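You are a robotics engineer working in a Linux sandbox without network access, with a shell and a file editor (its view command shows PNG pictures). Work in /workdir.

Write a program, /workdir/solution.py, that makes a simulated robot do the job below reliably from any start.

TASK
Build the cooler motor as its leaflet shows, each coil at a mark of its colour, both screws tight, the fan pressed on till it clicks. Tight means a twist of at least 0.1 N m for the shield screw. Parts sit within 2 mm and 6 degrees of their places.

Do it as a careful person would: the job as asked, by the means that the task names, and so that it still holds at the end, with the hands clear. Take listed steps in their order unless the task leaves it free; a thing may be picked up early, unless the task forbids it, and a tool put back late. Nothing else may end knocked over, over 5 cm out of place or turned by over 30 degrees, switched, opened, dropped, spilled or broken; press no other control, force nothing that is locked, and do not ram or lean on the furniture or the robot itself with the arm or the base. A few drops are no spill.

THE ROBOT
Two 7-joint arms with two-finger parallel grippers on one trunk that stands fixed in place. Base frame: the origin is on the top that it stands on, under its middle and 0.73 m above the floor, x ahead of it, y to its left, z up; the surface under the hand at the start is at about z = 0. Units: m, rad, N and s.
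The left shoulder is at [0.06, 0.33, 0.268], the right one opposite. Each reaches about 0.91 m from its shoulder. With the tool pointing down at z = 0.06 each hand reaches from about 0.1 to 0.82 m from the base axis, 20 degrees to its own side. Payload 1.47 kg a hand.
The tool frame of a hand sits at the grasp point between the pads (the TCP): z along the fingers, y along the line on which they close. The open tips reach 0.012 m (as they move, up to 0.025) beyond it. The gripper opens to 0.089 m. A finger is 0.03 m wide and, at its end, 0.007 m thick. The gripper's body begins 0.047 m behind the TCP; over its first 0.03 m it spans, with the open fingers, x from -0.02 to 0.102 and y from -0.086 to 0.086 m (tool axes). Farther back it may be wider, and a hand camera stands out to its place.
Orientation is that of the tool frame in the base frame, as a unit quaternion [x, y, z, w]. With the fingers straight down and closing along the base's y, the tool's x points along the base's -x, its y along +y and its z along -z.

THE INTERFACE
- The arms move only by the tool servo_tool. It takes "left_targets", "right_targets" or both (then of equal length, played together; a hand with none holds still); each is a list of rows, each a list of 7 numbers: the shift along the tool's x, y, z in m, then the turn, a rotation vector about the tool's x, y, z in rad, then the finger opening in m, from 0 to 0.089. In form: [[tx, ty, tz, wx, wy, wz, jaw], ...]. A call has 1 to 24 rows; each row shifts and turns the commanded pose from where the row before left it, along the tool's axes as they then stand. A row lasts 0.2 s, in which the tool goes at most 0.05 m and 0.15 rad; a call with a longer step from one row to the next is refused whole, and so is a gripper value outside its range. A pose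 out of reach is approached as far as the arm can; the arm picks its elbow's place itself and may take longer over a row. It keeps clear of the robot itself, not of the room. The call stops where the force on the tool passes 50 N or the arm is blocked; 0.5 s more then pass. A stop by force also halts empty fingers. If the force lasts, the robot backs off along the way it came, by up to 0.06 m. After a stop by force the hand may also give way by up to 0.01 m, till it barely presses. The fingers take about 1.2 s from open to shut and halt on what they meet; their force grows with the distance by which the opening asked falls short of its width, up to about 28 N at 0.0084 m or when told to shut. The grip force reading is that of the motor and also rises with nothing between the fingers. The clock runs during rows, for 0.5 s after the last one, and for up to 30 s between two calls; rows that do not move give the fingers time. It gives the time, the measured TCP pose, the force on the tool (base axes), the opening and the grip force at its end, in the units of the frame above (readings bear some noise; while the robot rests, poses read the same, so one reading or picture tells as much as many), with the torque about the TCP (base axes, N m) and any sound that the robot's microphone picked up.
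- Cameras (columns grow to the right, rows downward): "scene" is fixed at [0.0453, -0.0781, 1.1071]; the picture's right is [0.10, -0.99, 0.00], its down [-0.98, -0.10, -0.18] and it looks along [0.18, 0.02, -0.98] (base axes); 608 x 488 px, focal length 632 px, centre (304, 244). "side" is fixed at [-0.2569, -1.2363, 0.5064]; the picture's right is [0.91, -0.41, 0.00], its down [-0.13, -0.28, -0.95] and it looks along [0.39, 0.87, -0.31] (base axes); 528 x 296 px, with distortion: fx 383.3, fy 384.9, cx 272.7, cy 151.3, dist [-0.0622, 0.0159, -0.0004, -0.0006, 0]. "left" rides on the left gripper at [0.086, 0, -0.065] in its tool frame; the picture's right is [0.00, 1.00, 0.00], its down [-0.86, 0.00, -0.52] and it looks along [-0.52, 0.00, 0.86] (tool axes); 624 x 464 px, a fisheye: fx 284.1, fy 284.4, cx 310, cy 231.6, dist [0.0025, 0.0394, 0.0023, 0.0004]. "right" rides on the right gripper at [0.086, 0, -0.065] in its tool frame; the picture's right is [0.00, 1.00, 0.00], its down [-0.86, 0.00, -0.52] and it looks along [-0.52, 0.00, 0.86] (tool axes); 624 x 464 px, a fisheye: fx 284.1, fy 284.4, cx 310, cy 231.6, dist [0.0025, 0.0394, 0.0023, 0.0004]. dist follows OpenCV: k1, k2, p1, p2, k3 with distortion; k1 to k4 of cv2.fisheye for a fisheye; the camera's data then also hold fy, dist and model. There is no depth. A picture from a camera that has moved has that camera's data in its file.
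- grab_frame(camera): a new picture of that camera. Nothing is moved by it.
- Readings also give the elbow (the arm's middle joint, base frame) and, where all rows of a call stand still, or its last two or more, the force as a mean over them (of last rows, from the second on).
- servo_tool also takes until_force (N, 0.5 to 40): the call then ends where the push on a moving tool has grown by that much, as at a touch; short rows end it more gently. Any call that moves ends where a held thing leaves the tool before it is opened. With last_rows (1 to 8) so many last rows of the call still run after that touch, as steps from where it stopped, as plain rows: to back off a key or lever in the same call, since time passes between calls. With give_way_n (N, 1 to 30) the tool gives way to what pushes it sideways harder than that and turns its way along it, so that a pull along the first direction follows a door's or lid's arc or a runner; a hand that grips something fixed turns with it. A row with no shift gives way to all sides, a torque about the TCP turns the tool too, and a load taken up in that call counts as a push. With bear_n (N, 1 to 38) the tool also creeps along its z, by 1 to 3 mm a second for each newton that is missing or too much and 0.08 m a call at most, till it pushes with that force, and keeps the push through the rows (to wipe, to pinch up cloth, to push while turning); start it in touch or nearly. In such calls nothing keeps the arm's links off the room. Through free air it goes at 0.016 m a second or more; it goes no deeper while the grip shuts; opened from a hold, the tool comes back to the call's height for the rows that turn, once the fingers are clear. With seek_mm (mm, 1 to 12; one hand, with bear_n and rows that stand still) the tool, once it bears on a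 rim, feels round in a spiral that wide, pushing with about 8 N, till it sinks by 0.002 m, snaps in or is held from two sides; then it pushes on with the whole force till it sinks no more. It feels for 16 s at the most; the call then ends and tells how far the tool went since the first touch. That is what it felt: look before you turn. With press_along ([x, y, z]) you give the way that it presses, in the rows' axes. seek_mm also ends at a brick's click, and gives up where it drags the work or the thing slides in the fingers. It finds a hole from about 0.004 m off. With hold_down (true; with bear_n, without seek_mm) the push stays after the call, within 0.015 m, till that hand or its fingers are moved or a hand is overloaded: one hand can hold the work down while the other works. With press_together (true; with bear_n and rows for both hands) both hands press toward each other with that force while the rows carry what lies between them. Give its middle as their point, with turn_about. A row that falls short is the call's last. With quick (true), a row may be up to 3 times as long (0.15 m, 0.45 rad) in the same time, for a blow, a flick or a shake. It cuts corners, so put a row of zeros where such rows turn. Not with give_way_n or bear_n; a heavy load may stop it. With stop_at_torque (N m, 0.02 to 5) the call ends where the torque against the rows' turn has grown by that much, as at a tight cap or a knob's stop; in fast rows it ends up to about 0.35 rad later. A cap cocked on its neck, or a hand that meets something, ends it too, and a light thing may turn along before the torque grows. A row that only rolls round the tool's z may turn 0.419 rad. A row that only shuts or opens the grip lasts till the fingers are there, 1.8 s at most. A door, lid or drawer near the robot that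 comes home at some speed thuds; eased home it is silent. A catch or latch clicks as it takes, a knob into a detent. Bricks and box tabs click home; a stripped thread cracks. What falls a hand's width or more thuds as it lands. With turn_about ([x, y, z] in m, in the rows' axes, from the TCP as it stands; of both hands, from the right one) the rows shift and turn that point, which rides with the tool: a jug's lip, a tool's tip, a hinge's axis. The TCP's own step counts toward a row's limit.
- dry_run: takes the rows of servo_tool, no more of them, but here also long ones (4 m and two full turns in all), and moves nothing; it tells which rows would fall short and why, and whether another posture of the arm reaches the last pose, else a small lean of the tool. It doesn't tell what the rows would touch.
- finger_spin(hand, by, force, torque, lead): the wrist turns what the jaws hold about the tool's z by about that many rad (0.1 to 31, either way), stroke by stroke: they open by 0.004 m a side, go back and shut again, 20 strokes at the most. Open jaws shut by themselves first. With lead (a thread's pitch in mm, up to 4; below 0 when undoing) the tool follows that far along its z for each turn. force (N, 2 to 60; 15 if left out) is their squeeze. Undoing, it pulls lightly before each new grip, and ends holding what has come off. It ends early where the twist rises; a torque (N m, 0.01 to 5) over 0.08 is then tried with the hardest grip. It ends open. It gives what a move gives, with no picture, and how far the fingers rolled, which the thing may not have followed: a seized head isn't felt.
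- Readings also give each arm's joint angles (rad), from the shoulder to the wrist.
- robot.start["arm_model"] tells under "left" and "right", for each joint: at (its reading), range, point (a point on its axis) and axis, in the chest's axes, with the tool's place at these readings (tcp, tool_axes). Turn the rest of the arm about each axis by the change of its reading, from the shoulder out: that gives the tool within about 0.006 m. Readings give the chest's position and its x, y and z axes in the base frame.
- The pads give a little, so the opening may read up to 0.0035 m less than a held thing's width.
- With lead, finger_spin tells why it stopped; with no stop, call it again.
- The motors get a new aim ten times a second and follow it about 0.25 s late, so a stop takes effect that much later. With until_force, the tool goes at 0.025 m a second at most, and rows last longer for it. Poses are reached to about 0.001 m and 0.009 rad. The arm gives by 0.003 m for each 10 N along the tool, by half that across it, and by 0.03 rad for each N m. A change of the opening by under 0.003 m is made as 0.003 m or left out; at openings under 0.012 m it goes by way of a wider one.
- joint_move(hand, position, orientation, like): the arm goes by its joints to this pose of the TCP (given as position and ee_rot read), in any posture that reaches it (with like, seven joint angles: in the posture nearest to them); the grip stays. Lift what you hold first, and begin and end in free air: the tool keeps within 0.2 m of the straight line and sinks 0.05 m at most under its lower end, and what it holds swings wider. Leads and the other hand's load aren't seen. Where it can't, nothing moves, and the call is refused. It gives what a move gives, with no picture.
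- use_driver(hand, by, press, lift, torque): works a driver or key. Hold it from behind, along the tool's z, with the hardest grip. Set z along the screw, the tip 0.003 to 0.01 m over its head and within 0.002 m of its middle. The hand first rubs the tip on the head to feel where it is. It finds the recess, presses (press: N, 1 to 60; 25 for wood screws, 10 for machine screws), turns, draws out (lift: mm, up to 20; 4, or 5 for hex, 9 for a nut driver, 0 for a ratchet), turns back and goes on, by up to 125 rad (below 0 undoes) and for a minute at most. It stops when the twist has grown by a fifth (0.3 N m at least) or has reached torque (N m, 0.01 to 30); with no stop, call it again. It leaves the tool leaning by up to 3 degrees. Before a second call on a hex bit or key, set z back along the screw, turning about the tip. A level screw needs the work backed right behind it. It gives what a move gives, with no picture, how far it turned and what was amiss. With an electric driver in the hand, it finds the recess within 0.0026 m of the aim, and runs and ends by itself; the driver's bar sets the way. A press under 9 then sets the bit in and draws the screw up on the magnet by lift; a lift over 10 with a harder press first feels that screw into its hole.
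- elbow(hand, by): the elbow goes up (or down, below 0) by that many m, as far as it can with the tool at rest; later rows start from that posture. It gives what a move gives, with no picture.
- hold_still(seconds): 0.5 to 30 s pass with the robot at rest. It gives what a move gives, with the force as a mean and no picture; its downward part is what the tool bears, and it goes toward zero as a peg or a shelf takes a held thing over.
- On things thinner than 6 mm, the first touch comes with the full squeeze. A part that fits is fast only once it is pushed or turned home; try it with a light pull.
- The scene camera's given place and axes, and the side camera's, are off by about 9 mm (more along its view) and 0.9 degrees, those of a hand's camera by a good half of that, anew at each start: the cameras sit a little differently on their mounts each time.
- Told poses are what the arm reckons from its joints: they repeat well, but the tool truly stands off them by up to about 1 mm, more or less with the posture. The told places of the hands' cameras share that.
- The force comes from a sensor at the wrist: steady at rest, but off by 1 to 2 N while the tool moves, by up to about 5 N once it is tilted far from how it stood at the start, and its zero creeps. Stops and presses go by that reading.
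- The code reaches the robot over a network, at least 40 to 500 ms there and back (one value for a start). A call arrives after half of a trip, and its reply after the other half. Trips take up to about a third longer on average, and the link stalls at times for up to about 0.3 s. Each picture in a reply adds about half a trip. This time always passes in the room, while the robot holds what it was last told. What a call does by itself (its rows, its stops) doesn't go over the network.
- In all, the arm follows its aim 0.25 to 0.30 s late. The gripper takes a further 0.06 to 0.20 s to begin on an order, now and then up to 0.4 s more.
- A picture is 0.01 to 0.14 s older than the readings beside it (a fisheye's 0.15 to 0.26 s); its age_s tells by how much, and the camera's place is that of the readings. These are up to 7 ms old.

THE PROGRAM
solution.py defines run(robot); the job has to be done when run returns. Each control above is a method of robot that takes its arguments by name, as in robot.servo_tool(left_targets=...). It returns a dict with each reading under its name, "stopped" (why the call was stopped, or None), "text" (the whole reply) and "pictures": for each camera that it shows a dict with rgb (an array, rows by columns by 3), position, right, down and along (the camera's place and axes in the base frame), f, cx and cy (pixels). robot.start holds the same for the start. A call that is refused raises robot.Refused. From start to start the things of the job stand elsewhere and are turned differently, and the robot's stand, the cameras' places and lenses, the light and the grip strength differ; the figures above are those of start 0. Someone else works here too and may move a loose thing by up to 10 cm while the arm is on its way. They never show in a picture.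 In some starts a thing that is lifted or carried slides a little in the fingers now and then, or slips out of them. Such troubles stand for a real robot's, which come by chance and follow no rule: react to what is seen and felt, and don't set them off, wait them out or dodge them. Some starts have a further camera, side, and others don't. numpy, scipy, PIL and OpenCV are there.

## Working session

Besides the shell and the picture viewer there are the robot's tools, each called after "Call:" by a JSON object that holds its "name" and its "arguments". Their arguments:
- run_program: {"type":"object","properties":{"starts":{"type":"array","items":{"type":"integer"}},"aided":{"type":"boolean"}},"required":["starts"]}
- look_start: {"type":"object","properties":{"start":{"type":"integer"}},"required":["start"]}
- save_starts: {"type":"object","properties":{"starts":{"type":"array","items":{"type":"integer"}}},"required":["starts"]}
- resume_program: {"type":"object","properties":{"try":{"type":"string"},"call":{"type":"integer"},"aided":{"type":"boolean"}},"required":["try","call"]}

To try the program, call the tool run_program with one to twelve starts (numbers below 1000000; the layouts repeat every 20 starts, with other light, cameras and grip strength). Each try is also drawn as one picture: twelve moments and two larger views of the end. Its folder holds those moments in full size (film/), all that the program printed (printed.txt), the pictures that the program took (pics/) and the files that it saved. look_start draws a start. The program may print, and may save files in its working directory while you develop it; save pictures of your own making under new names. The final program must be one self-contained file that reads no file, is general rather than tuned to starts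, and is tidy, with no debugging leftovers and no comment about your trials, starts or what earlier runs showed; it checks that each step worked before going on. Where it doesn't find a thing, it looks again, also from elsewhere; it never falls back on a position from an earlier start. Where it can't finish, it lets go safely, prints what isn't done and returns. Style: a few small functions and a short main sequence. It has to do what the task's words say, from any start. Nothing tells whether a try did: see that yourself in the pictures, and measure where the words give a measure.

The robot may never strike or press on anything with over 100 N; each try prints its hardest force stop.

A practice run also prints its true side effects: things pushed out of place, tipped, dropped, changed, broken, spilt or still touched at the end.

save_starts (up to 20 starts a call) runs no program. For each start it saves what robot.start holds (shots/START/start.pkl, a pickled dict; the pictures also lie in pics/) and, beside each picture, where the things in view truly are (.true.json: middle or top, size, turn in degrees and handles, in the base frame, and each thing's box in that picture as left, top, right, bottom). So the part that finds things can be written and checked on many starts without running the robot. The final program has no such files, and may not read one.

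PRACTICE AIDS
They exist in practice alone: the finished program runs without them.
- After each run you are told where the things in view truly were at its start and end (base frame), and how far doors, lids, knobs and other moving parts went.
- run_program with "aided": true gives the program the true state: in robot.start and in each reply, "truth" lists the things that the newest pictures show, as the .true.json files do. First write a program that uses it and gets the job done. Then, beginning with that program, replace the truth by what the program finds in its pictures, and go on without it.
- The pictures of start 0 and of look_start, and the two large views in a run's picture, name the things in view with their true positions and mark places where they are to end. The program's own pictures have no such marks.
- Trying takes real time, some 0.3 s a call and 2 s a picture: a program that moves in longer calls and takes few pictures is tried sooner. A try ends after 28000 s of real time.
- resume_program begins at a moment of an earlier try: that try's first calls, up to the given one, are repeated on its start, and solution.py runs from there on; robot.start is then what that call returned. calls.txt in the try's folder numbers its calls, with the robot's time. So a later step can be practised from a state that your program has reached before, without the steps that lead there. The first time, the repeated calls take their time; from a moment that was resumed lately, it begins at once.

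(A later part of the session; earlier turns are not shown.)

View /workdir/runs/041_start107/film.png

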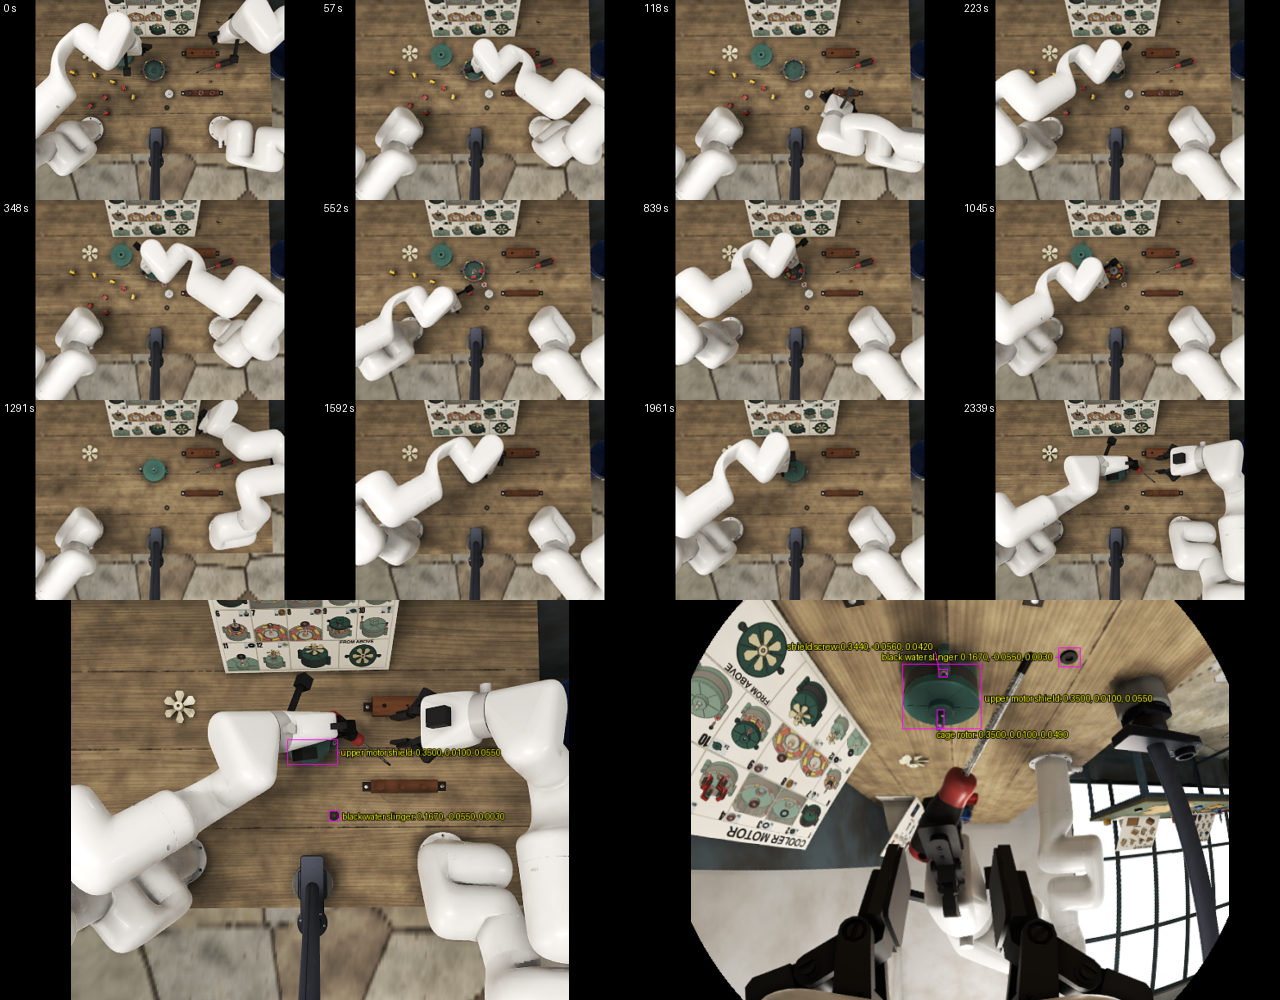

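```bash
cd /workdir && ls && wc -l src/*.py
```

```text
build.sh
cache_020_start13.pkl
cache_020_start16.pkl
cache_020_start2.pkl
cache_020_start3.pkl
cache_021_start0.pkl
cam.py
dev.py
dry_all.pkl
dry_pts.pkl
dry_pts2.pkl
dry_pts3.pkl
dry_pts4.pkl
e1.py
e10.py
e11.py
e12.py
e2.py
e3.py
e4.py
e5.py
e6.py
e7.py
e8.py
e9.py
e_1.py
e_2.py
e_3.py
e_4.py
e_5.py
ed.py
final.py
final_v1.py
lg.py
lib.py
lib_039.py
lint.py
mc1.out
mc1.py
mc1.txt
mk.sh
mont.py
o1.txt
o2.txt
off.pkl
old_e_arm.py
p1.py
p2.py
p3.py
pics
pm.py
rotor_cases.pkl
runs
screws.pkl
shots
solution.py
src
start0
t1.py
t10.py
t11.py
t12.py
t13.py
t14.py
t15.py
t16.py
t17.py
t18.py
t19.py
t2.py
t20.py
t21.py
t22.py
t23.py
t24.py
t25.py
t26.py
t27.py
t28.py
t29.py
t3.py
t30.py
t31.py
t32.py
t33.py
t34.py
t35.py
t36.py
t37.py
t38.py
t39.py
t4.py
t40.py
t41.py
t42.py
t43.py
t44.py
t45.py
t46.py
t47.py
t48.py
t49.py
t5.py
t50.py
t51.py
t52.py
t53.py
t54.py
t55.py
t56.py
t57.py
t58.py
t59.py
t6.py
t60.py
t61.py
t62.py
t63.py
t64.py
t65.py
t66.py
t67.py
t68.py
t69.py
t7.py
t70.py
t71.py
t72.py
t73.py
t74.py
t75.py
t76.py
t77.py
t78.py
t79.py
t8.py
t80.py
t80b.py
t81.py
t82.py
t83.py
t84.py
t85.py
t86.py
t9.py
t90.py
t91.py
t92.py
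t93.py
t94.py
tints.pkl
tints2.pkl
tl.py
top.txt
v
watch.sh
x1.py
x2.py
x_collect.py
x_drive.py
x_exp.py
x_map.py
x_probe.py
x_probe2.py
x_probe3.py
xdev.py
xlib.py
   183 src/a_geometry.py
   141 src/b_things.py
   346 src/c_vision.py
   206 src/d_arm.py
   213 src/e_bench.py
   289 src/f_moves.py
   265 src/g_handling.py
   182 src/h_fitting.py
   190 src/i_driving.py
    41 src/z_main.py
  2056 total
```

```bash
cd /workdir && cat src/h_fitting.py
```

```text
# ---------------------------------------------------------------- fitting the parts

HARDEST_PUSH = 44  # N


@dataclass
class Step:
    """A part's place in the motor (mm): the height of its middle, the height at which fingertips `gap` apart rest on
    it, how far above its seat it is let go, and from how far above that it would drag along what it sticks on."""
    kind: Kind
    height: float
    felt: float
    gap: float = 0
    drop: float = 0.5
    drags: float = np.inf

    def seats(self, bench):
        """The part's free seats, in the motor's frame."""
        radius, angles = ((COIL_RADIUS, bench.marks[self.kind]) if self.kind in bench.marks else
                          (LUG_RADIUS, (90, 270)) if self.kind is SCREW else (0, [0]))
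        seats = [turn("z", angle) @ shift(radius, 0, self.height * MM) for angle in angles]
        fitted = [thing.place for thing in bench.of(self.kind) if thing.fitted]
        return [seat for seat in seats if all(length((bench.motor @ seat)[:3, 3] - place) > 0.01 for place in fitted)]


def motor_top(bench):
    return max(thing.top for thing in bench.things if thing.fitted)


def lower_in(arm, tool, step):
    """Lowers the held part till the tool is there, feeling round for the way where it sticks; True if it got there."""
    searches = 2
    for force in (3, 3, 6, 6, 6, 6, 6):
        before = arm.tool[2, 3]
        arm.feel(shift(z=tool[2, 3] - 0.001 - arm.aim[2, 3]) @ arm.aim, force)
        left = arm.tool[2, 3] - tool[2, 3]
        note("left", round(left * 1e3, 1), ((arm.tool - tool)[:2, 3] * 1e3).round(1))
        stuck = arm.tool[2, 3] > before - 0.001
        if left < 0.0015 or stuck and searches < 1 + (left < 0.003):
            break
        searches -= stuck
        if stuck and left > step.drags * MM:
            arm.hop_down(arm.tool[2, 3] - 0.0025, force=3 if step.kind is SCREW else 6)
        elif stuck:
            arm.wiggle(6, 3)
            note("seek", ((arm.tool - tool)[:3, 3] * 1e3).round(1))
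    return arm.tool[2, 3] < tool[2, 3] + 0.0045


def sight_lug(bench, arm, seat):
    """Measures the hole for the held screw from just above it."""
    lug = bench.motor @ seat
    come_down(arm, shift(z=0.022) @ lug @ inverse(arm.grasp))
    view = bench.look(arm)
    track_held(arm, view)
    found = best_fit(LUG, [shift(*aside) @ lug for aside in level_shifts(0.003, 5)], [view], (1.5, 1.5, 0.01, 0.01, 0.01, 0.01))
    note("lug", ((found - lug)[:2, 3] * 1e3).round(1))
    bench.move_motor(shift(*(found - lug)[:2, 3]))


def insert(bench, arm, step, seat):
    """Brings the held part over its seat, lowers it in and lets go."""
    def tool():
        return shift(z=step.drop * MM) @ bench.motor @ seat @ inverse(arm.grasp)

    thing, views = arm.held, [look_over(bench, arm, tool(), bench.lead.place)]
    for gap in (0.012, 0.004):
        bench.track_motor(views)
        track_held(arm, views[-1])
        come_down(arm, raised(tool(), arm.outline(), motor_top(bench) + gap))
        views += [bench.look(arm)] if len(views) < 2 else []
    if step.kind is SCREW:
        sight_lug(bench, arm, seat)
        come_down(arm, shift(z=0.016) @ tool())
    thing.tried += (tool(),)
    hold, arm.clicked, stuck = arm.hold(), False, False
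    with suppress(Trouble):  # if the part slips out now, touch will tell whether it is in
        stuck = not lower_in(arm, tool(), step)
        if step.kind is SHIELD and not stuck:
            arm.feel(tool(), force=6)  # nothing but the screws will centre it
    if stuck:
        lift(arm)
        if len(thing.tried) % 2:
            set_aside(bench, arm)
        raise Trouble(f"the {thing.kind.name} would not go in")
    if 0.0015 < apart(arm.tool, tool()) and step.kind not in (SHIELD, SCREW):
        bench.move_motor(shift(*(arm.tool - tool())[:2, 3]))
    thing.at, thing.fitted, thing.score = bench.motor @ seat, True, 1.0
    bench.unchecked = arm, thing, hold
    arm.held = None
    arm.grip(hold.opening)


def snap_on(arm):
    """Presses down, harder and harder, till a click is heard."""
    idle = arm.push
    for _ in range(20):
        if arm.clicked or arm.push - idle > HARDEST_PUSH:
            break
        arm.feel(shift(z=-0.002) @ arm.aim, force=None, pace=0.0007)
        note("push", round(arm.push - idle, 1), arm.clicked)


def press_home(bench, arm, step, place):
    """Presses on a part with the fingertips; gives how far it stands above its seat."""
    tool = tool_down((*place[:2], step.felt * MM + finger_reach(step.gap * MM)), heading(arm.aim[:3, 0]))
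    clear = max(motor_top(bench), step.felt * MM) + 0.015
    lift(arm, clear)
    arm.slide(raised(tool, arm.outline(), clear))
    arm.grip(step.gap * MM)
    arm.feel(shift(z=0.008) @ tool, pace=0.003)
    for force, enough in ((3, 0.001), (8, 0.002), (16, 0.002), (3, 0.002)):
        arm.feel(shift(z=-0.004 - 0.0004 * force) @ tool, force, pace=0.0008)
        note("proud", round((arm.tool[2, 3] - tool[2, 3]) * 1e3, 1))
        if arm.tool[2, 3] < tool[2, 3] + enough or step.kind is FAN and force > 3:
            break
        if force > 10:
            arm.wiggle(10, 1.5)  # that brings a cocked part straight
            arm.rise(0.004)
    if step.kind is FAN and abs(arm.tool[2, 3] - tool[2, 3]) < 0.005:
        snap_on(arm)
    proud = arm.tool[2, 3] - tool[2, 3]
    lift(arm, clear + 0.01)
    return proud


def lugs_are_home(bench, arm, shield):
    """Measures where the shield has come to rest; True if both its lugs are over those of the housing."""
    arm.grip(OPEN)
    views = [bench.look(arm), look_over(bench, arm, shift(z=0.05) @ arm.aim, shield.place)]
    found = best_fit(SHIELD, [shield.at @ turn("z", angle) for angle in range(-10, 11, 5)], views, (2, 2, 1, 0.01, 0.01, 2))
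    shield.at = shift(z=shield.place[2] - found[2, 3]) @ found
    seat = SHIELD.nearest_twin(bench.part(HOUSING).at, shield.at)
    note("shield off by", (step_between(seat, shield.at) * (1e3, 1e3, 0, 0, 0, 57)).round(1))
    return max(apart(seat @ shift(y=y), shield.at @ shift(y=y)) for y in both(LUG_RADIUS)) < 0.003


def take_back(bench, arm, thing, hold, proud):
    """Takes a part that stands so far off its seat out of the motor again."""
    loose = Thing(thing.kind, shift(z=proud) @ thing.at, 1.0, tried=thing.tried)
    tool = loose.at @ hold.tool
    arm.grip(hold.opening)
    come_down(arm, raised(tool, arm.outline(), max(motor_top(bench), loose.top) + 0.004))
    arm.feel(tool)
    close_on(arm, loose, hold)
    lift(arm)
    bench.things[bench.things.index(thing)] = loose


def bring(bench, step):
    """Puts a part into one of its seats."""
    def goals():
        return [shift(z=step.drop * MM) @ bench.motor @ seat for seat in step.seats(bench)]

    arm = holder(bench) or fetch(bench, step.kind, dict.fromkeys(bench.arms, goals()))
    goal = where_to(bench, arm, goals()) if arm.held.kind is step.kind else None
    if goal is None:
        set_aside(bench, arm)
        raise Trouble(f"the {step.kind.name} has to be taken another way")
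    insert(bench, arm, step, inverse(bench.motor) @ shift(z=-step.drop * MM) @ goal)


def fit(bench, step):
    """Fits one part and checks by touch that it sits."""
    if bench.unchecked:
        arm, thing, hold = bench.unchecked
        bench.track_motor([look_over(bench, arm, thing.at @ hold.tool, bench.lead.place)])
    else:
        bring(bench, step)
        arm, thing, hold = bench.unchecked
    proud = press_home(bench, arm, step, thing.place)
    sits = arm.clicked if step.kind is FAN else -0.0025 < proud < 0.002
    sits = sits and (step.kind is not SHIELD or lugs_are_home(bench, arm, thing))
    if not sits and proud > -0.0025:
        take_back(bench, arm, thing, hold, proud)
    elif not sits:
        thing.score, thing.fitted = 0.0, False
    bench.unchecked = None
    if not sits:
        raise Trouble(f"the {step.kind.name} does not sit right ({proud / MM:.1f} mm high)")
```

```bash
cd /workdir && cat src/i_driving.py src/z_main.py
```

```text
# ---------------------------------------------------------------- the screwdriver

SIDE_HOLD, END_HOLD = HOLDS[DRIVER][0], holds(-60, 32, 13, leans=(180,))[0]
STROKE = 1.5 * np.pi  # three quarters of a turn, so that the bit meets the cross again
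LOOSE_RECESS, TIGHT_RECESS = 0.0572, 0.0512  # the tip's height in the screw before and after


def meeting(arm):
    """The driver's pose for passing it between this arm, which has it from the side, and the other."""
    side = np.sign(arm.base[1])
    return tool_down((0.33, side * 0.11, 0.22), side * 90, -45) @ inverse(SIDE_HOLD.tool)


def from_behind(arm):
    """Whether the arm holds the driver along its fingers."""
    return arm.grasp[2, 2] > 0.7


def hand_over(bench, giver):
    """Passes the driver to the other hand, which takes it from the side if the giver has it from behind, and back."""
    taker, thing, back = bench.other(giver), giver.held, from_behind(giver)
    at = meeting(taker if back else giver)
    behind = max((at @ twin @ END_HOLD.tool for twin in DRIVER.twins), key=lambda tool: tool[0, 0])
    given, taken = (behind, at @ SIDE_HOLD.tool)[::1 if back else -1]
    hold = SIDE_HOLD if back else END_HOLD
    travel(bench, giver, given)
    track_held(giver, bench.look(giver), (3, 3, 3, 3, 3, 0.01) if back else (2, 0.3, 2, 1, 4, 1))
    giver.slide(DRIVER.nearest_twin(at, thing.at) @ inverse(giver.grasp))
    taker.grip(hold.width + 0.025)
    swing(bench, taker, taken @ shift(z=-0.1))
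    try:
        giver.rows([np.zeros(6)])
        taker.slide(taken, force=5)
        thing.at = taken @ inverse(hold.tool)
        close_on(taker, thing, hold)
    except Trouble:
        taker.slide(taken @ shift(z=-0.1))
        raise
    giver.held = None
    giver.grip(0.06)
    giver.slide(giver.aim @ shift(z=-0.1))
    return taker


def tip_over(bench, arm, place, tip):
    """(cost, pose) of the upright tool with its point `tip` at that place, the wrist wound back for a stroke."""
    tool = tool_down(place, heading(place - arm.base) + np.degrees(STROKE) / 2) @ shift(*-tip)
    return best_tool(bench, arm, [tool], END_HOLD.width, [tip], arm.held)[0], tool


def take_driver(bench):
    """Gets the driver into a hand that reaches both screws, held from behind; gives that arm."""
    arm = holder(bench)
    if arm and from_behind(arm):
        return arm
    tip = carried(inverse(END_HOLD.tool), TIP)
    costs = {arm: max(tip_over(bench, arm, screw.place, tip)[0] for screw in bench.of(SCREW)) for arm in bench.arms}
    goals = {giver: [meeting(giver)] for giver in bench.arms if costs[bench.other(giver)] < min(costs.values()) + 1.5}
    if not goals:
        raise Trouble("neither hand reaches the screws with the driver")
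    if arm and (arm not in goals or where_to(bench, arm, goals[arm]) is None):
        set_aside(bench, arm)
    return hand_over(bench, holder(bench) or fetch(bench, DRIVER, goals))


def tip_of(arm, tool):
    return carried(tool @ arm.grasp, TIP)


def sight_tip(arm, views):
    """Finds the driver's dark tip in pictures with different backgrounds: it swings between the pads as it works."""
    def darkness(view):
        def brightness(*spots):
            return np.mean([picked(image, view.pixels(carried(view.tool, tips + np.array(spot) * MM))) for spot in spots], 0)
        image = tints(view.rgb, view.wood)[2]
        beside = [brightness((0, y, -4), (0, y, -12)) for y in both(5.5)] + [brightness((-4, -1.5, 0), (-4, 1.5, 0), (-6, 0, 0))]
        return np.min(beside, axis=0) - brightness(*product([0], (-1, 0, 1), (-3, -6)))

    def point_at(tip):
        arm.grasp = pose(Rotation.align_vectors([tip - (0, 0, 0.012)], [(0, 0, 1)])[0].as_matrix(), tip) @ shift(*-TIP)

    x, y = np.meshgrid(np.arange(-0.03, 0.03, 0.0005), np.arange(-0.01, 0.01, 0.0005))
    tips = np.dstack([x, y, np.full(x.shape, tip_of(arm, np.eye(4))[2])])
    point_at(tips.reshape(-1, 3)[np.min([darkness(view) for view in views], axis=0).argmax()])
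    fits = [inverse(view.tool) @ refine(BIT, view.tool @ arm.grasp @ shift(*TIP), [arm.unmasked(view)],
                                        (1, 1, 0.01, 0.3, 0.3, 0.01), axes=view.tool[:3, :3])[0] for view in views]
    note("tip", (tip_of(arm, np.eye(4)) * 1e3).round(1), (np.array(fits)[:, :2, 3] * 1e3).round(1).tolist())
    point_at(np.mean(fits, axis=0)[:3, 3])


def gauge(bench, arm, screw):
    """Measures the driver in the hand: its length by touching the bench near the screw, its tip by sight."""
    spots = sorted(grid(square(screw.place, 0.16), 0.04), key=lambda spot: length(spot - screw.place))
    for spot in (spot for spot in spots if bench.room(shift(*spot), level_shifts(0.01, 3), arm.held) > 0.025):
        cost, tool = tip_over(bench, arm, spot, tip_of(arm, np.eye(4)))
        if cost < 4:
            break
    travel(bench, arm, raised(tool, arm.outline()))
    come_down(arm, shift(z=0.025) @ tool)
    if arm.feel(shift(z=-0.02) @ tool) < 0.002:
        raise Trouble("the driver's tip did not meet the bench")
    note("driver longer by", round(tip_of(arm, arm.tool)[2] * 1e3, 1))
    arm.grasp = shift(z=tip_of(arm, arm.tool)[2]) @ arm.grasp
    arm.rise(0.03)
    view = bench.look(arm)
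    arm.slide(shift(0.008, 0.008, 0.01) @ arm.aim)
    sight_tip(arm, [view, bench.look(arm)])


def aim(bench, arm, screw):
    """Sets the driver's tip on the screw's head."""
    gauge(bench, arm, screw)
    tool = tip_over(bench, arm, screw.place, tip_of(arm, np.eye(4)))[1]
    views = [look_over(bench, arm, tool, bench.lead.place)]
    bench.track_motor(views)
    come_down(arm, shift(z=0.035) @ tool)
    views.append(bench.look(arm))
    bench.track_motor(views)
    for height in (0.02, 0.016):
        arm.slide(shift(*screw.place + (0, 0, height) - tip_of(arm, views[-1].tool)) @ arm.aim, force=3)
        views.append(bench.look(arm))
    if arm.feel(shift(*screw.place - tip_of(arm, views[-1].tool)) @ arm.aim) < 0.001:
        raise Trouble("the driver missed the screw")
    note("touched", (tip_of(arm, arm.tool) * 1e3).round(1), (screw.place * 1e3).round(1))


def find_recess(arm, level):
    """Feels round on the head if the tip stands well above the level that it should have in the recess.
    A stroke about a point beside the true tip swings the driver, so the way felt tells where that tip is."""
    high, before = tip_of(arm, arm.tool)[2] - level, arm.aim
    if high > 0.0018:
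        arm.hop_down(arm.tool[2, 3] - min(high - 0.0012, 0.0018))
        x, y, _ = (before - arm.aim)[:2, 3] @ arm.aim[:2, :3]
        arm.grasp = shift((y + x) / 2, (y - x) / 2) @ arm.grasp


def spin(arm, angle, calls=2, **options):
    """Turns the driver about its tip, the slower the more calls it may take; gives what stopped it."""
    rows = [(0, 0, 0, 0, 0, angle / calls / 17)] * 17
    for _ in range(calls):
        stop = arm.rows(rows, turn_about=tip_of(arm, np.eye(4)).tolist(), **options)["stopped"]
        if stop:
            break
    arm.aim = arm.tool
    return stop


def tighten(bench, screw):
    """Drives a screw stroke by stroke till its head is down and the twist has grown."""
    arm = take_driver(bench)
    aim(bench, arm, screw)
    level = TIGHT_RECESS if screw.tried else LOOSE_RECESS
    screw.tried += (arm.tool,)
    for _ in range(12):
        find_recess(arm, level)
        start, before = arm.aim, tip_of(arm, arm.tool)[2]
        if not arm.halted:
            raise Trouble("the driver has slid in the hand or off the screw")
        stop = spin(arm, STROKE, 4 if min(before, level) < TIGHT_RECESS + 0.0012 else 2, bear_n=10, stop_at_torque=0.2)
        level = tip_of(arm, arm.tool)[2]
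        note("stroke", round(before * 1e3, 1), ((tip_of(arm, arm.tool) - screw.place * (1, 1, 0)) * 1e3).round(1), stop)
        arm.rise(0.011)
        if stop and "torque" in stop and abs(level - TIGHT_RECESS) < 0.0016:
            return
        if stop or level < max(before - 0.0045, TIGHT_RECESS - 0.002):
            break
        spin(arm, -STROKE)
        arm.aim = shift(z=arm.tool[2, 3] - start[2, 3]) @ start
        arm.feel(shift(z=level - before - 0.004) @ start)
    raise Trouble("the screw is not tight yet")


def return_driver(bench):
    """Lays the driver back where it lay."""
    if bench.home is None:
        return
    poses = [shift(*aside) @ nudged(bench.home, np.array([0, 0, 0, 0, 0, angle]))
             for aside in level_shifts(0.012, 2) for angle in (-0.15, 0, 0.15)]
    arm = holder(bench)
    if arm and from_behind(arm):
        arm = hand_over(bench, arm)
    if arm and where_to(bench, arm, poses) is None:
        set_aside(bench, arm)
    arm = holder(bench) or fetch(bench, DRIVER, dict.fromkeys(bench.arms, poses))
    at = where_to(bench, arm, poses)
    if at is None:
        raise Trouble("the driver has to be taken another way")
    lay_down(bench, arm, at)


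# ---------------------------------------------------------------- the job

BEFORE_SCREWING = [Step(WASHER, 6, 9.4, drop=10.3), Step(BEARING, 11, 13.8, drop=1.2),
                   *[Step(kind, 30, 49.4, drop=7.5) for kind in (RED_COIL, YELLOW_COIL) for _ in range(4)],
                   Step(ROTOR, 49.2, 90.8), Step(SPACER, 48.5, 53.3, gap=13), Step(BEARING, 57, 61.3, gap=14),
                   Step(SHIELD, 55, 68.2, gap=18, drags=0), *[Step(SCREW, 48, 59.3, drop=1.5, drags=8)] * 2]
AFTER_SCREWING = [Step(SLINGER, 71, 74.1, gap=14), Step(FAN, 87, 96)]


def screw_down(bench):
    try:
        for screw in bench.of(SCREW):
            screw.tried = ()
            persist(tighten, bench, screw, tries=12)
    finally:
        persist(return_driver, bench, tries=8)


def clear_away(bench):
    """Lays down what is still held and takes both hands out of the way."""
    for arm in bench.arms:
        if arm.held:
            set_aside(bench, arm)
    for arm in bench.arms:
        park(bench, arm)


def run(robot):
    bench = Bench(robot)
    before, after = ([(step.kind.name, fit, [step], 16) for step in steps] for steps in (BEFORE_SCREWING, AFTER_SCREWING))
    jobs = [("finding the parts", survey, [], 3), *before, ("tightening the screws", screw_down, [], 1), *after]
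    with suppress(*SETBACKS):
        while jobs:
            _, action, arguments, tries = jobs[0]
            persist(action, bench, *arguments, tries=tries)
            jobs.pop(0)
    with suppress(*SETBACKS):
        persist(clear_away, bench)
    print("Not done: " + ", ".join(job[0] for job in jobs) if jobs else "The motor is built.")
```

```bash
cd /workdir && cat src/g_handling.py
```

```text
# ---------------------------------------------------------------- taking things and laying them down

def holds(height, width, depth, headings=(0,), leans=(0,), offsets=(0,), cost=0.0, frame=UPRIGHT, spare=SPARE):
    """Ways to pinch a thing at a height on its axis; that point lies `depth` behind the fingertips and
    one of the `offsets` beside the pads' middle (mm, degrees)."""
    return [Hold(frame @ shift(z=height * MM) @ turn("z", angle) @ turn("x", 180) @ turn("y", lean)
                 @ shift(offset * MM, 0, depth * MM - finger_reach(width * MM)), width * MM,
                 cost + min(abs(lean), 45) / 18 + abs(offset) / 14, min(width * MM + spare, OPEN))
            for angle, lean, offset in product(headings, leans, offsets)]


def corner_holds(height, width, headings=(0,)):
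    """Holds by the lower corner of leaning fingers, or by the edge of upright ones."""
    return [hold for side, cost in ((1, 0.4), (-1, 0.9))
            for hold in holds(height, width, 2.5, headings, side * np.array((0, 12, 24, 35, 46)), [side * 11], cost)]


def far_holds(height, width):
    """Holds that get at a ring close to the arm's own column, which wide open fingers come nearer to."""
    return holds(height, width, 1, (0, 7), [-35], [-8.5], 1.5, spare=OPEN)


ANY_LEAN, ANY_OFFSET = (-90, -65, -45, -33, -20, 0, 20, 33, 45, 65, 90), (0, -11, 11)
COIL_HOLDS = holds(16.5, 16.8, 3.4, (90, 270), frame=shift(x=-0.0011))
HOLDS = {  # these serve to fit the thing
    WASHER: holds(0, 26, 3.5) + corner_holds(0, 26) + holds(0, 26, 1.2, cost=2),
    BEARING: holds(2, 26, 3.5) + corner_holds(2.5, 26),
    RED_COIL: COIL_HOLDS, YELLOW_COIL: COIL_HOLDS,
    ROTOR: holds(13, 10, 6, leans=range(-45, 46, 15)) + holds(36, 8, 3, leans=both(45), cost=2),
    SPACER: holds(0, 16, 3.5) + corner_holds(1.5, 16),
    SHIELD: holds(10, 38, 3, turns(20, 180)) + corner_holds(11.5, 38, turns(60, 180)),
    SCREW: holds(10, 11, 3.3, leans=[-31], offsets=[11.3]),
    SLINGER: holds(0, 26, 2) + corner_holds(2, 26),
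    FAN: holds(6, 24, 5, (0, 30)) + corner_holds(6, 24),
    DRIVER: holds(-14, 27.5, 10, leans=[90])}
COIL_SHIFTS = (holds(3, 26, 6, (90, 270), ANY_LEAN, spare=0.009) + holds(3, 26, 6, (0, 180), ANY_LEAN, cost=1, spare=0.009)
               + holds(0, 26, 3, turns(90), (-57, -33, 33, 57), both(10), cost=0.5, spare=0.009)
               + holds(0, 40, 3, (0, 180), range(-135, 136, 15), cost=2, frame=turn("x", 90)))
SHIFTING_HOLDS = {  # these serve only to move it to a better spot
    RED_COIL: COIL_SHIFTS, YELLOW_COIL: COIL_SHIFTS,
    ROTOR: (holds(-20, 44, 8, leans=(-120, -90, -62, 62, 90, 120), cost=0.5)
            + holds(13, 10, 6, leans=(-90, -62, 62, 90), cost=1)),
    BEARING: far_holds(1.5, 26), SPACER: far_holds(1, 16), SLINGER: far_holds(2.3, 26),
    SCREW: (holds(10, 11, 4, leans=both(81), offsets=ANY_OFFSET)
            + holds(10, 11, 3, leans=(-111, -51, 51, 111), offsets=both(11), cost=0.5)
            + holds(-4, 6, 2.5, leans=(-135, -81, 81, 135), offsets=both(11), cost=1.5)
            + holds(0, 24, 4, (0, 180), offsets=ANY_OFFSET, cost=3, frame=turn("x", 81))),
    DRIVER: holds(-14, 27.5, 10, leans=[-90]) + holds(-14, 27.5, 4, leans=(-115, -65, 65, 115), cost=2)}


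def handiest(bench, arm, thing, poses, hold):
    """(cost, pose): the one of these poses of the thing, or of their twins, at which the arm best has that hold."""
    poses = [at @ twin for at in poses for twin in thing.kind.twins]
    tools = [at @ hold.tool for at in poses]
    again = [sum(np.abs(tool - tried).max() < 0.3 for tried in thing.tried) for tool in tools]
    load = carried(inverse(hold.tool), thing.kind.corners)
    cost, index = best_tool(bench, arm, tools, hold.opening, load, thing, extra=0.7 * np.array(again) ** 2)
    return cost, poses[index or 0]


def best_move(bench, thing, start, goals, choice):
    """(arm, hold, the twin of `start` to which the hold refers) for taking the thing to one of its goals,
    which are listed by arm; None if none of the holds in `choice` will do."""
    least, move = np.inf, None
    for hold, arm in product(sorted(choice, key=lambda hold: hold.cost), goals):
        if hold.cost + 0.3 < least:
            cost, twin = handiest(bench, arm, thing, [start], hold)
            cost += hold.cost + 0.2 * arm.parked
            if cost < least:
                cost += handiest(bench, arm, thing, goals[arm], hold)[0]
            if cost < least:
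                least, move = cost, (arm, hold, twin)
    note("move", thing.kind.name, round(least, 1), move and (move[0].side, round(move[1].cost, 1)))
    return move


def where_to(bench, arm, poses):
    """The handiest of these poses for the held thing; None if the arm has it at none of them."""
    cost, at = handiest(bench, arm, arm.held, poses, arm.hold())
    return at if np.isfinite(cost) else None


def track_held(arm, view, freedom=None):
    """Corrects the held thing's pose in the tool: it may have slid, and the driver may have swung between the pads."""
    freedom = freedom or ((0.3, 0.5, 1.5, 1, 3, 1) if arm.held.kind is DRIVER else (0.05, 0.4, 1, 0.3, 0.05, 1))
    at = refine(arm.held.kind, view.tool @ arm.grasp, [arm.unmasked(view)], freedom, axes=view.tool[:3, :3])[0]
    note("held", arm.held.kind.name, (step_between(arm.grasp, inverse(view.tool) @ at) * (1e3, 1e3, 1e3, 57, 57, 57)).round(1))
    arm.held.at, arm.grasp = at, inverse(view.tool) @ at


def close_on(arm, thing, hold):
    arm.grip(0)
    note("gap", round(arm.gap * 1e3, 1), hold.width * 1e3)
    if not hold.width - 0.0045 < arm.gap < hold.width + 0.002:
        arm.grip(max(arm.gap, hold.width) + SPARE)
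        raise Trouble(f"the fingers did not close on the {thing.kind.name} as they should")
    arm.held, arm.grasp = thing, inverse(hold.tool)
    arm.grasp[[0, 2], 3] = carried(inverse(arm.tool), thing.place)[[0, 2]]


def reach_for(bench, thing, arm, hold, twin):
    """Brings the fingers to a thing, which is measured anew on the way."""
    thing.at = twin
    thing.tried += (twin @ hold.tool,)
    arm.grip(hold.opening)
    views = [look_over(bench, arm, thing.at @ hold.tool, thing.place)]
    bench.confirm(thing, views)
    come_down(arm, raised(thing.at @ hold.tool, arm.outline(), thing.top + 0.02))
    views.append(bench.look(arm))
    if not bench.hidden(thing, views[-1]):
        bench.confirm(thing, views)
    tool = raised(thing.at @ hold.tool, arm.outline(), -0.0012)
    if bench.room(tool, arm.outline(), thing) < 0:
        raise Trouble(f"there is no room for the fingers at the {thing.kind.name}")
    above = raised(tool, arm.outline(), thing.top + 0.008)
    arm.slide(above @ shift(y=-carried(inverse(tool), above[:3, 3])[1]), force=4)  # from there the pads pass the thing edgewise
    if arm.feel(tool, pace=0.002) > 0.0025:
        raise Trouble(f"the fingers met something at the {thing.kind.name}")


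def pick(bench, thing, arm, hold, twin):
    reach_for(bench, thing, arm, hold, twin)
    if thing.kind is DRIVER and bench.home is None:
        bench.home = thing.at
    arm.grip(0)
    if arm.gap < 0.002:
        bench.lose(thing)
    close_on(arm, thing, hold)
    lift(arm)


def way_to_touch(bench, thing):
    """(arm, hold) for setting the tips of the shut fingers on top of a thing; None if neither hand gets there."""
    corners = carried(thing.at, thing.kind.corners)
    top = inverse(thing.at) @ shift(*corners[corners[:, 2] > thing.top - 0.001].mean(0))
    choice = [Hold(hold.tool @ shift(y=aside * MM), 0, hold.cost + abs(aside) / 5, 0) for aside in (0, -4.5, 4.5)
              for lean, offset in ((0, 0), (0, 11), (0, -11), (15, 12), (-15, -12), (35, 13), (-35, -13))
              for hold in holds(0, 0, 0, turns(15), [lean], [offset], frame=top)]
    tools, costs = [thing.at @ hold.tool for hold in choice], np.array([hold.cost for hold in choice])
    options = {arm: best_tool(bench, arm, tools, 0, but=thing, extra=costs) for arm in bench.arms}
    arm = min(options, key=lambda arm: options[arm][0])
    return None if options[arm][1] is None else (arm, choice[options[arm][1]])


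def drag_clear(bench, thing, arm, hold):
    """Draws a thing that lies too close to others for any hold toward the open, under the fingertips."""
    reach_for(bench, thing, arm, hold, thing.at)
    shapes = arm.outline(), carried(inverse(arm.aim) @ thing.at, thing.kind.corners)
    way = max((0.035 * turn("z", angle)[:3, 0] for angle in turns(15)), key=lambda way: sum(
        bench.room(shift(*way * share) @ arm.aim, shape, thing) for share in (0.15, 0.5, 1) for shape in shapes))
    arm.rows([np.zeros(6)] * 5 + [np.r_[way @ arm.aim[:3, :3] / 14, 0, 0, 0]] * 14, bear_n=4)
    arm.aim, thing.score = arm.tool, 0.0
    lift(arm)


def lay_down(bench, arm, at):
    """Sets the held thing on the bench in that pose."""
    thing = arm.held
    travel(bench, arm, raised(at @ inverse(arm.grasp), arm.outline()))
    track_held(arm, bench.look(arm))
    tool = at @ inverse(arm.grasp)
    arm.slide(raised(tool, arm.outline(), 0.06))
    arm.feel(shift(z=0.012) @ tool, pace=0.004)
    arm.feel(shift(z=-0.006) @ tool)
    if thing.kind.foot(thing.at) > 0.008:
        bench.stands.append(Thing(thing.kind, at, 1))
        raise Trouble(f"something is in the way of the {thing.kind.name}")
    arm.release()
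    thing.at, thing.tried = at, ()
    lift(arm)


def free_poses(bench, thing, stance):
    """Spot by spot, the poses in which the thing would rest with room all round; first where both arms reach."""
    points = skin(thing.kind.solids, 0.015)
    for spot in sorted(grid(((0.15, 0.51), (-0.36, 0.36)), 0.06), key=lambda spot: length(spot - (0.33, 0, 0))):
        choice = thing.kind.poses(spot, 0, stance)
        poses = [at for at in choice[::len(choice) // 13 + 1] if bench.room(at, points, thing) > 0.028]
        if poses:
            yield poses


def set_aside(bench, arm):
    for stance in range(len(arm.held.kind.stances)):
        for poses in free_poses(bench, arm.held, stance):
            at = where_to(bench, arm, poses)
            if at is not None:
                return lay_down(bench, arm, at)
    raise Trouble(f"there is no spot for the {arm.held.kind.name}")


def way_aside(bench, thing, goals=None):
    """(move, poses) that take a thing to a free spot, if possible so that one more move takes it to a goal,
    or at least sets it upright."""
    kind, choice = thing.kind, HOLDS[thing.kind] + SHIFTING_HOLDS.get(thing.kind, [])

    def ready(at):
        return not goals or best_move(bench, thing, at, goals, HOLDS[kind])

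    def rightable(at):
        return not goals or best_move(bench, thing, at, dict.fromkeys(bench.arms, kind.poses(at[:3, 3])[::2]), choice)

    for stance, helps in ((0, ready), (min(kind.stance_of(thing.at), ON_ITS_SIDE), rightable)):
        for poses in islice(free_poses(bench, thing, stance), 0, 12, 3):
            if best_move(bench, thing, thing.at, dict.fromkeys(bench.arms, poses), choice):
                poses = list(filter(helps, poses))
                move = poses and best_move(bench, thing, thing.at, dict.fromkeys(bench.arms, poses), choice)
                if move:
                    return move, poses
    return None


def hindrance(bench, place, way, but):
    """The loose thing near a place without which `way()` gives a way, if there is one."""
    for other in sorted(bench.near(place, 0.15, but), key=lambda other: length(other.place - place)):
        if other.kind in HOLDS and not other.fitted:
            score, other.score = other.score, 0.0
            found, other.score = way(), score
            if found:
                return other
    return None


def shift_over(bench, thing, goals):
    """Moves a thing to a better spot, or else what keeps the hands from it or from its goals."""
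    def placeable():
        return any(np.isfinite(handiest(bench, arm, thing, goals[arm], hold)[0]) for arm in goals for hold in HOLDS[thing.kind])

    if placeable():
        moved, way = thing, way_aside(bench, thing, goals) or way_aside(bench, thing)
        if not way:
            moved = hindrance(bench, thing.place, lambda: way_aside(bench, thing), thing)
    else:
        moved, way = hindrance(bench, next(iter(goals.values()))[0][:3, 3], placeable, thing), None
    way = way or moved and way_aside(bench, moved)
    touch = not way and placeable() and way_to_touch(bench, thing)
    if touch:
        drag_clear(bench, thing, *touch)
        raise Trouble(f"the {thing.kind.name} had to be drawn out of a corner")
    if not way:
        bench.lose(moved or thing)
        raise Trouble(f"neither hand gets at the {thing.kind.name} or its place")
    (arm, hold, twin), poses = way
    pick(bench, moved, arm, hold, twin)
    at = where_to(bench, arm, poses)
    return set_aside(bench, arm) if at is None else lay_down(bench, arm, at)


def fetch(bench, kind, goals):
    """Takes a thing of that kind so that it can be brought to one of the goals; gives the arm that has it."""
    things = sorted(find(bench, kind), key=lambda thing: 0.1 * len(thing.tried) - bench.merit(thing))
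    for _ in range(4):
        for thing in things:
            move = best_move(bench, thing, thing.at, goals, HOLDS[kind])
            if move:
                pick(bench, thing, *move)
                return move[0]
        shift_over(bench, things[0], goals)
    raise Trouble(f"the {kind.name} cannot be taken the right way")


def holder(bench):
    return next((arm for arm in bench.arms if arm.held), None)
```

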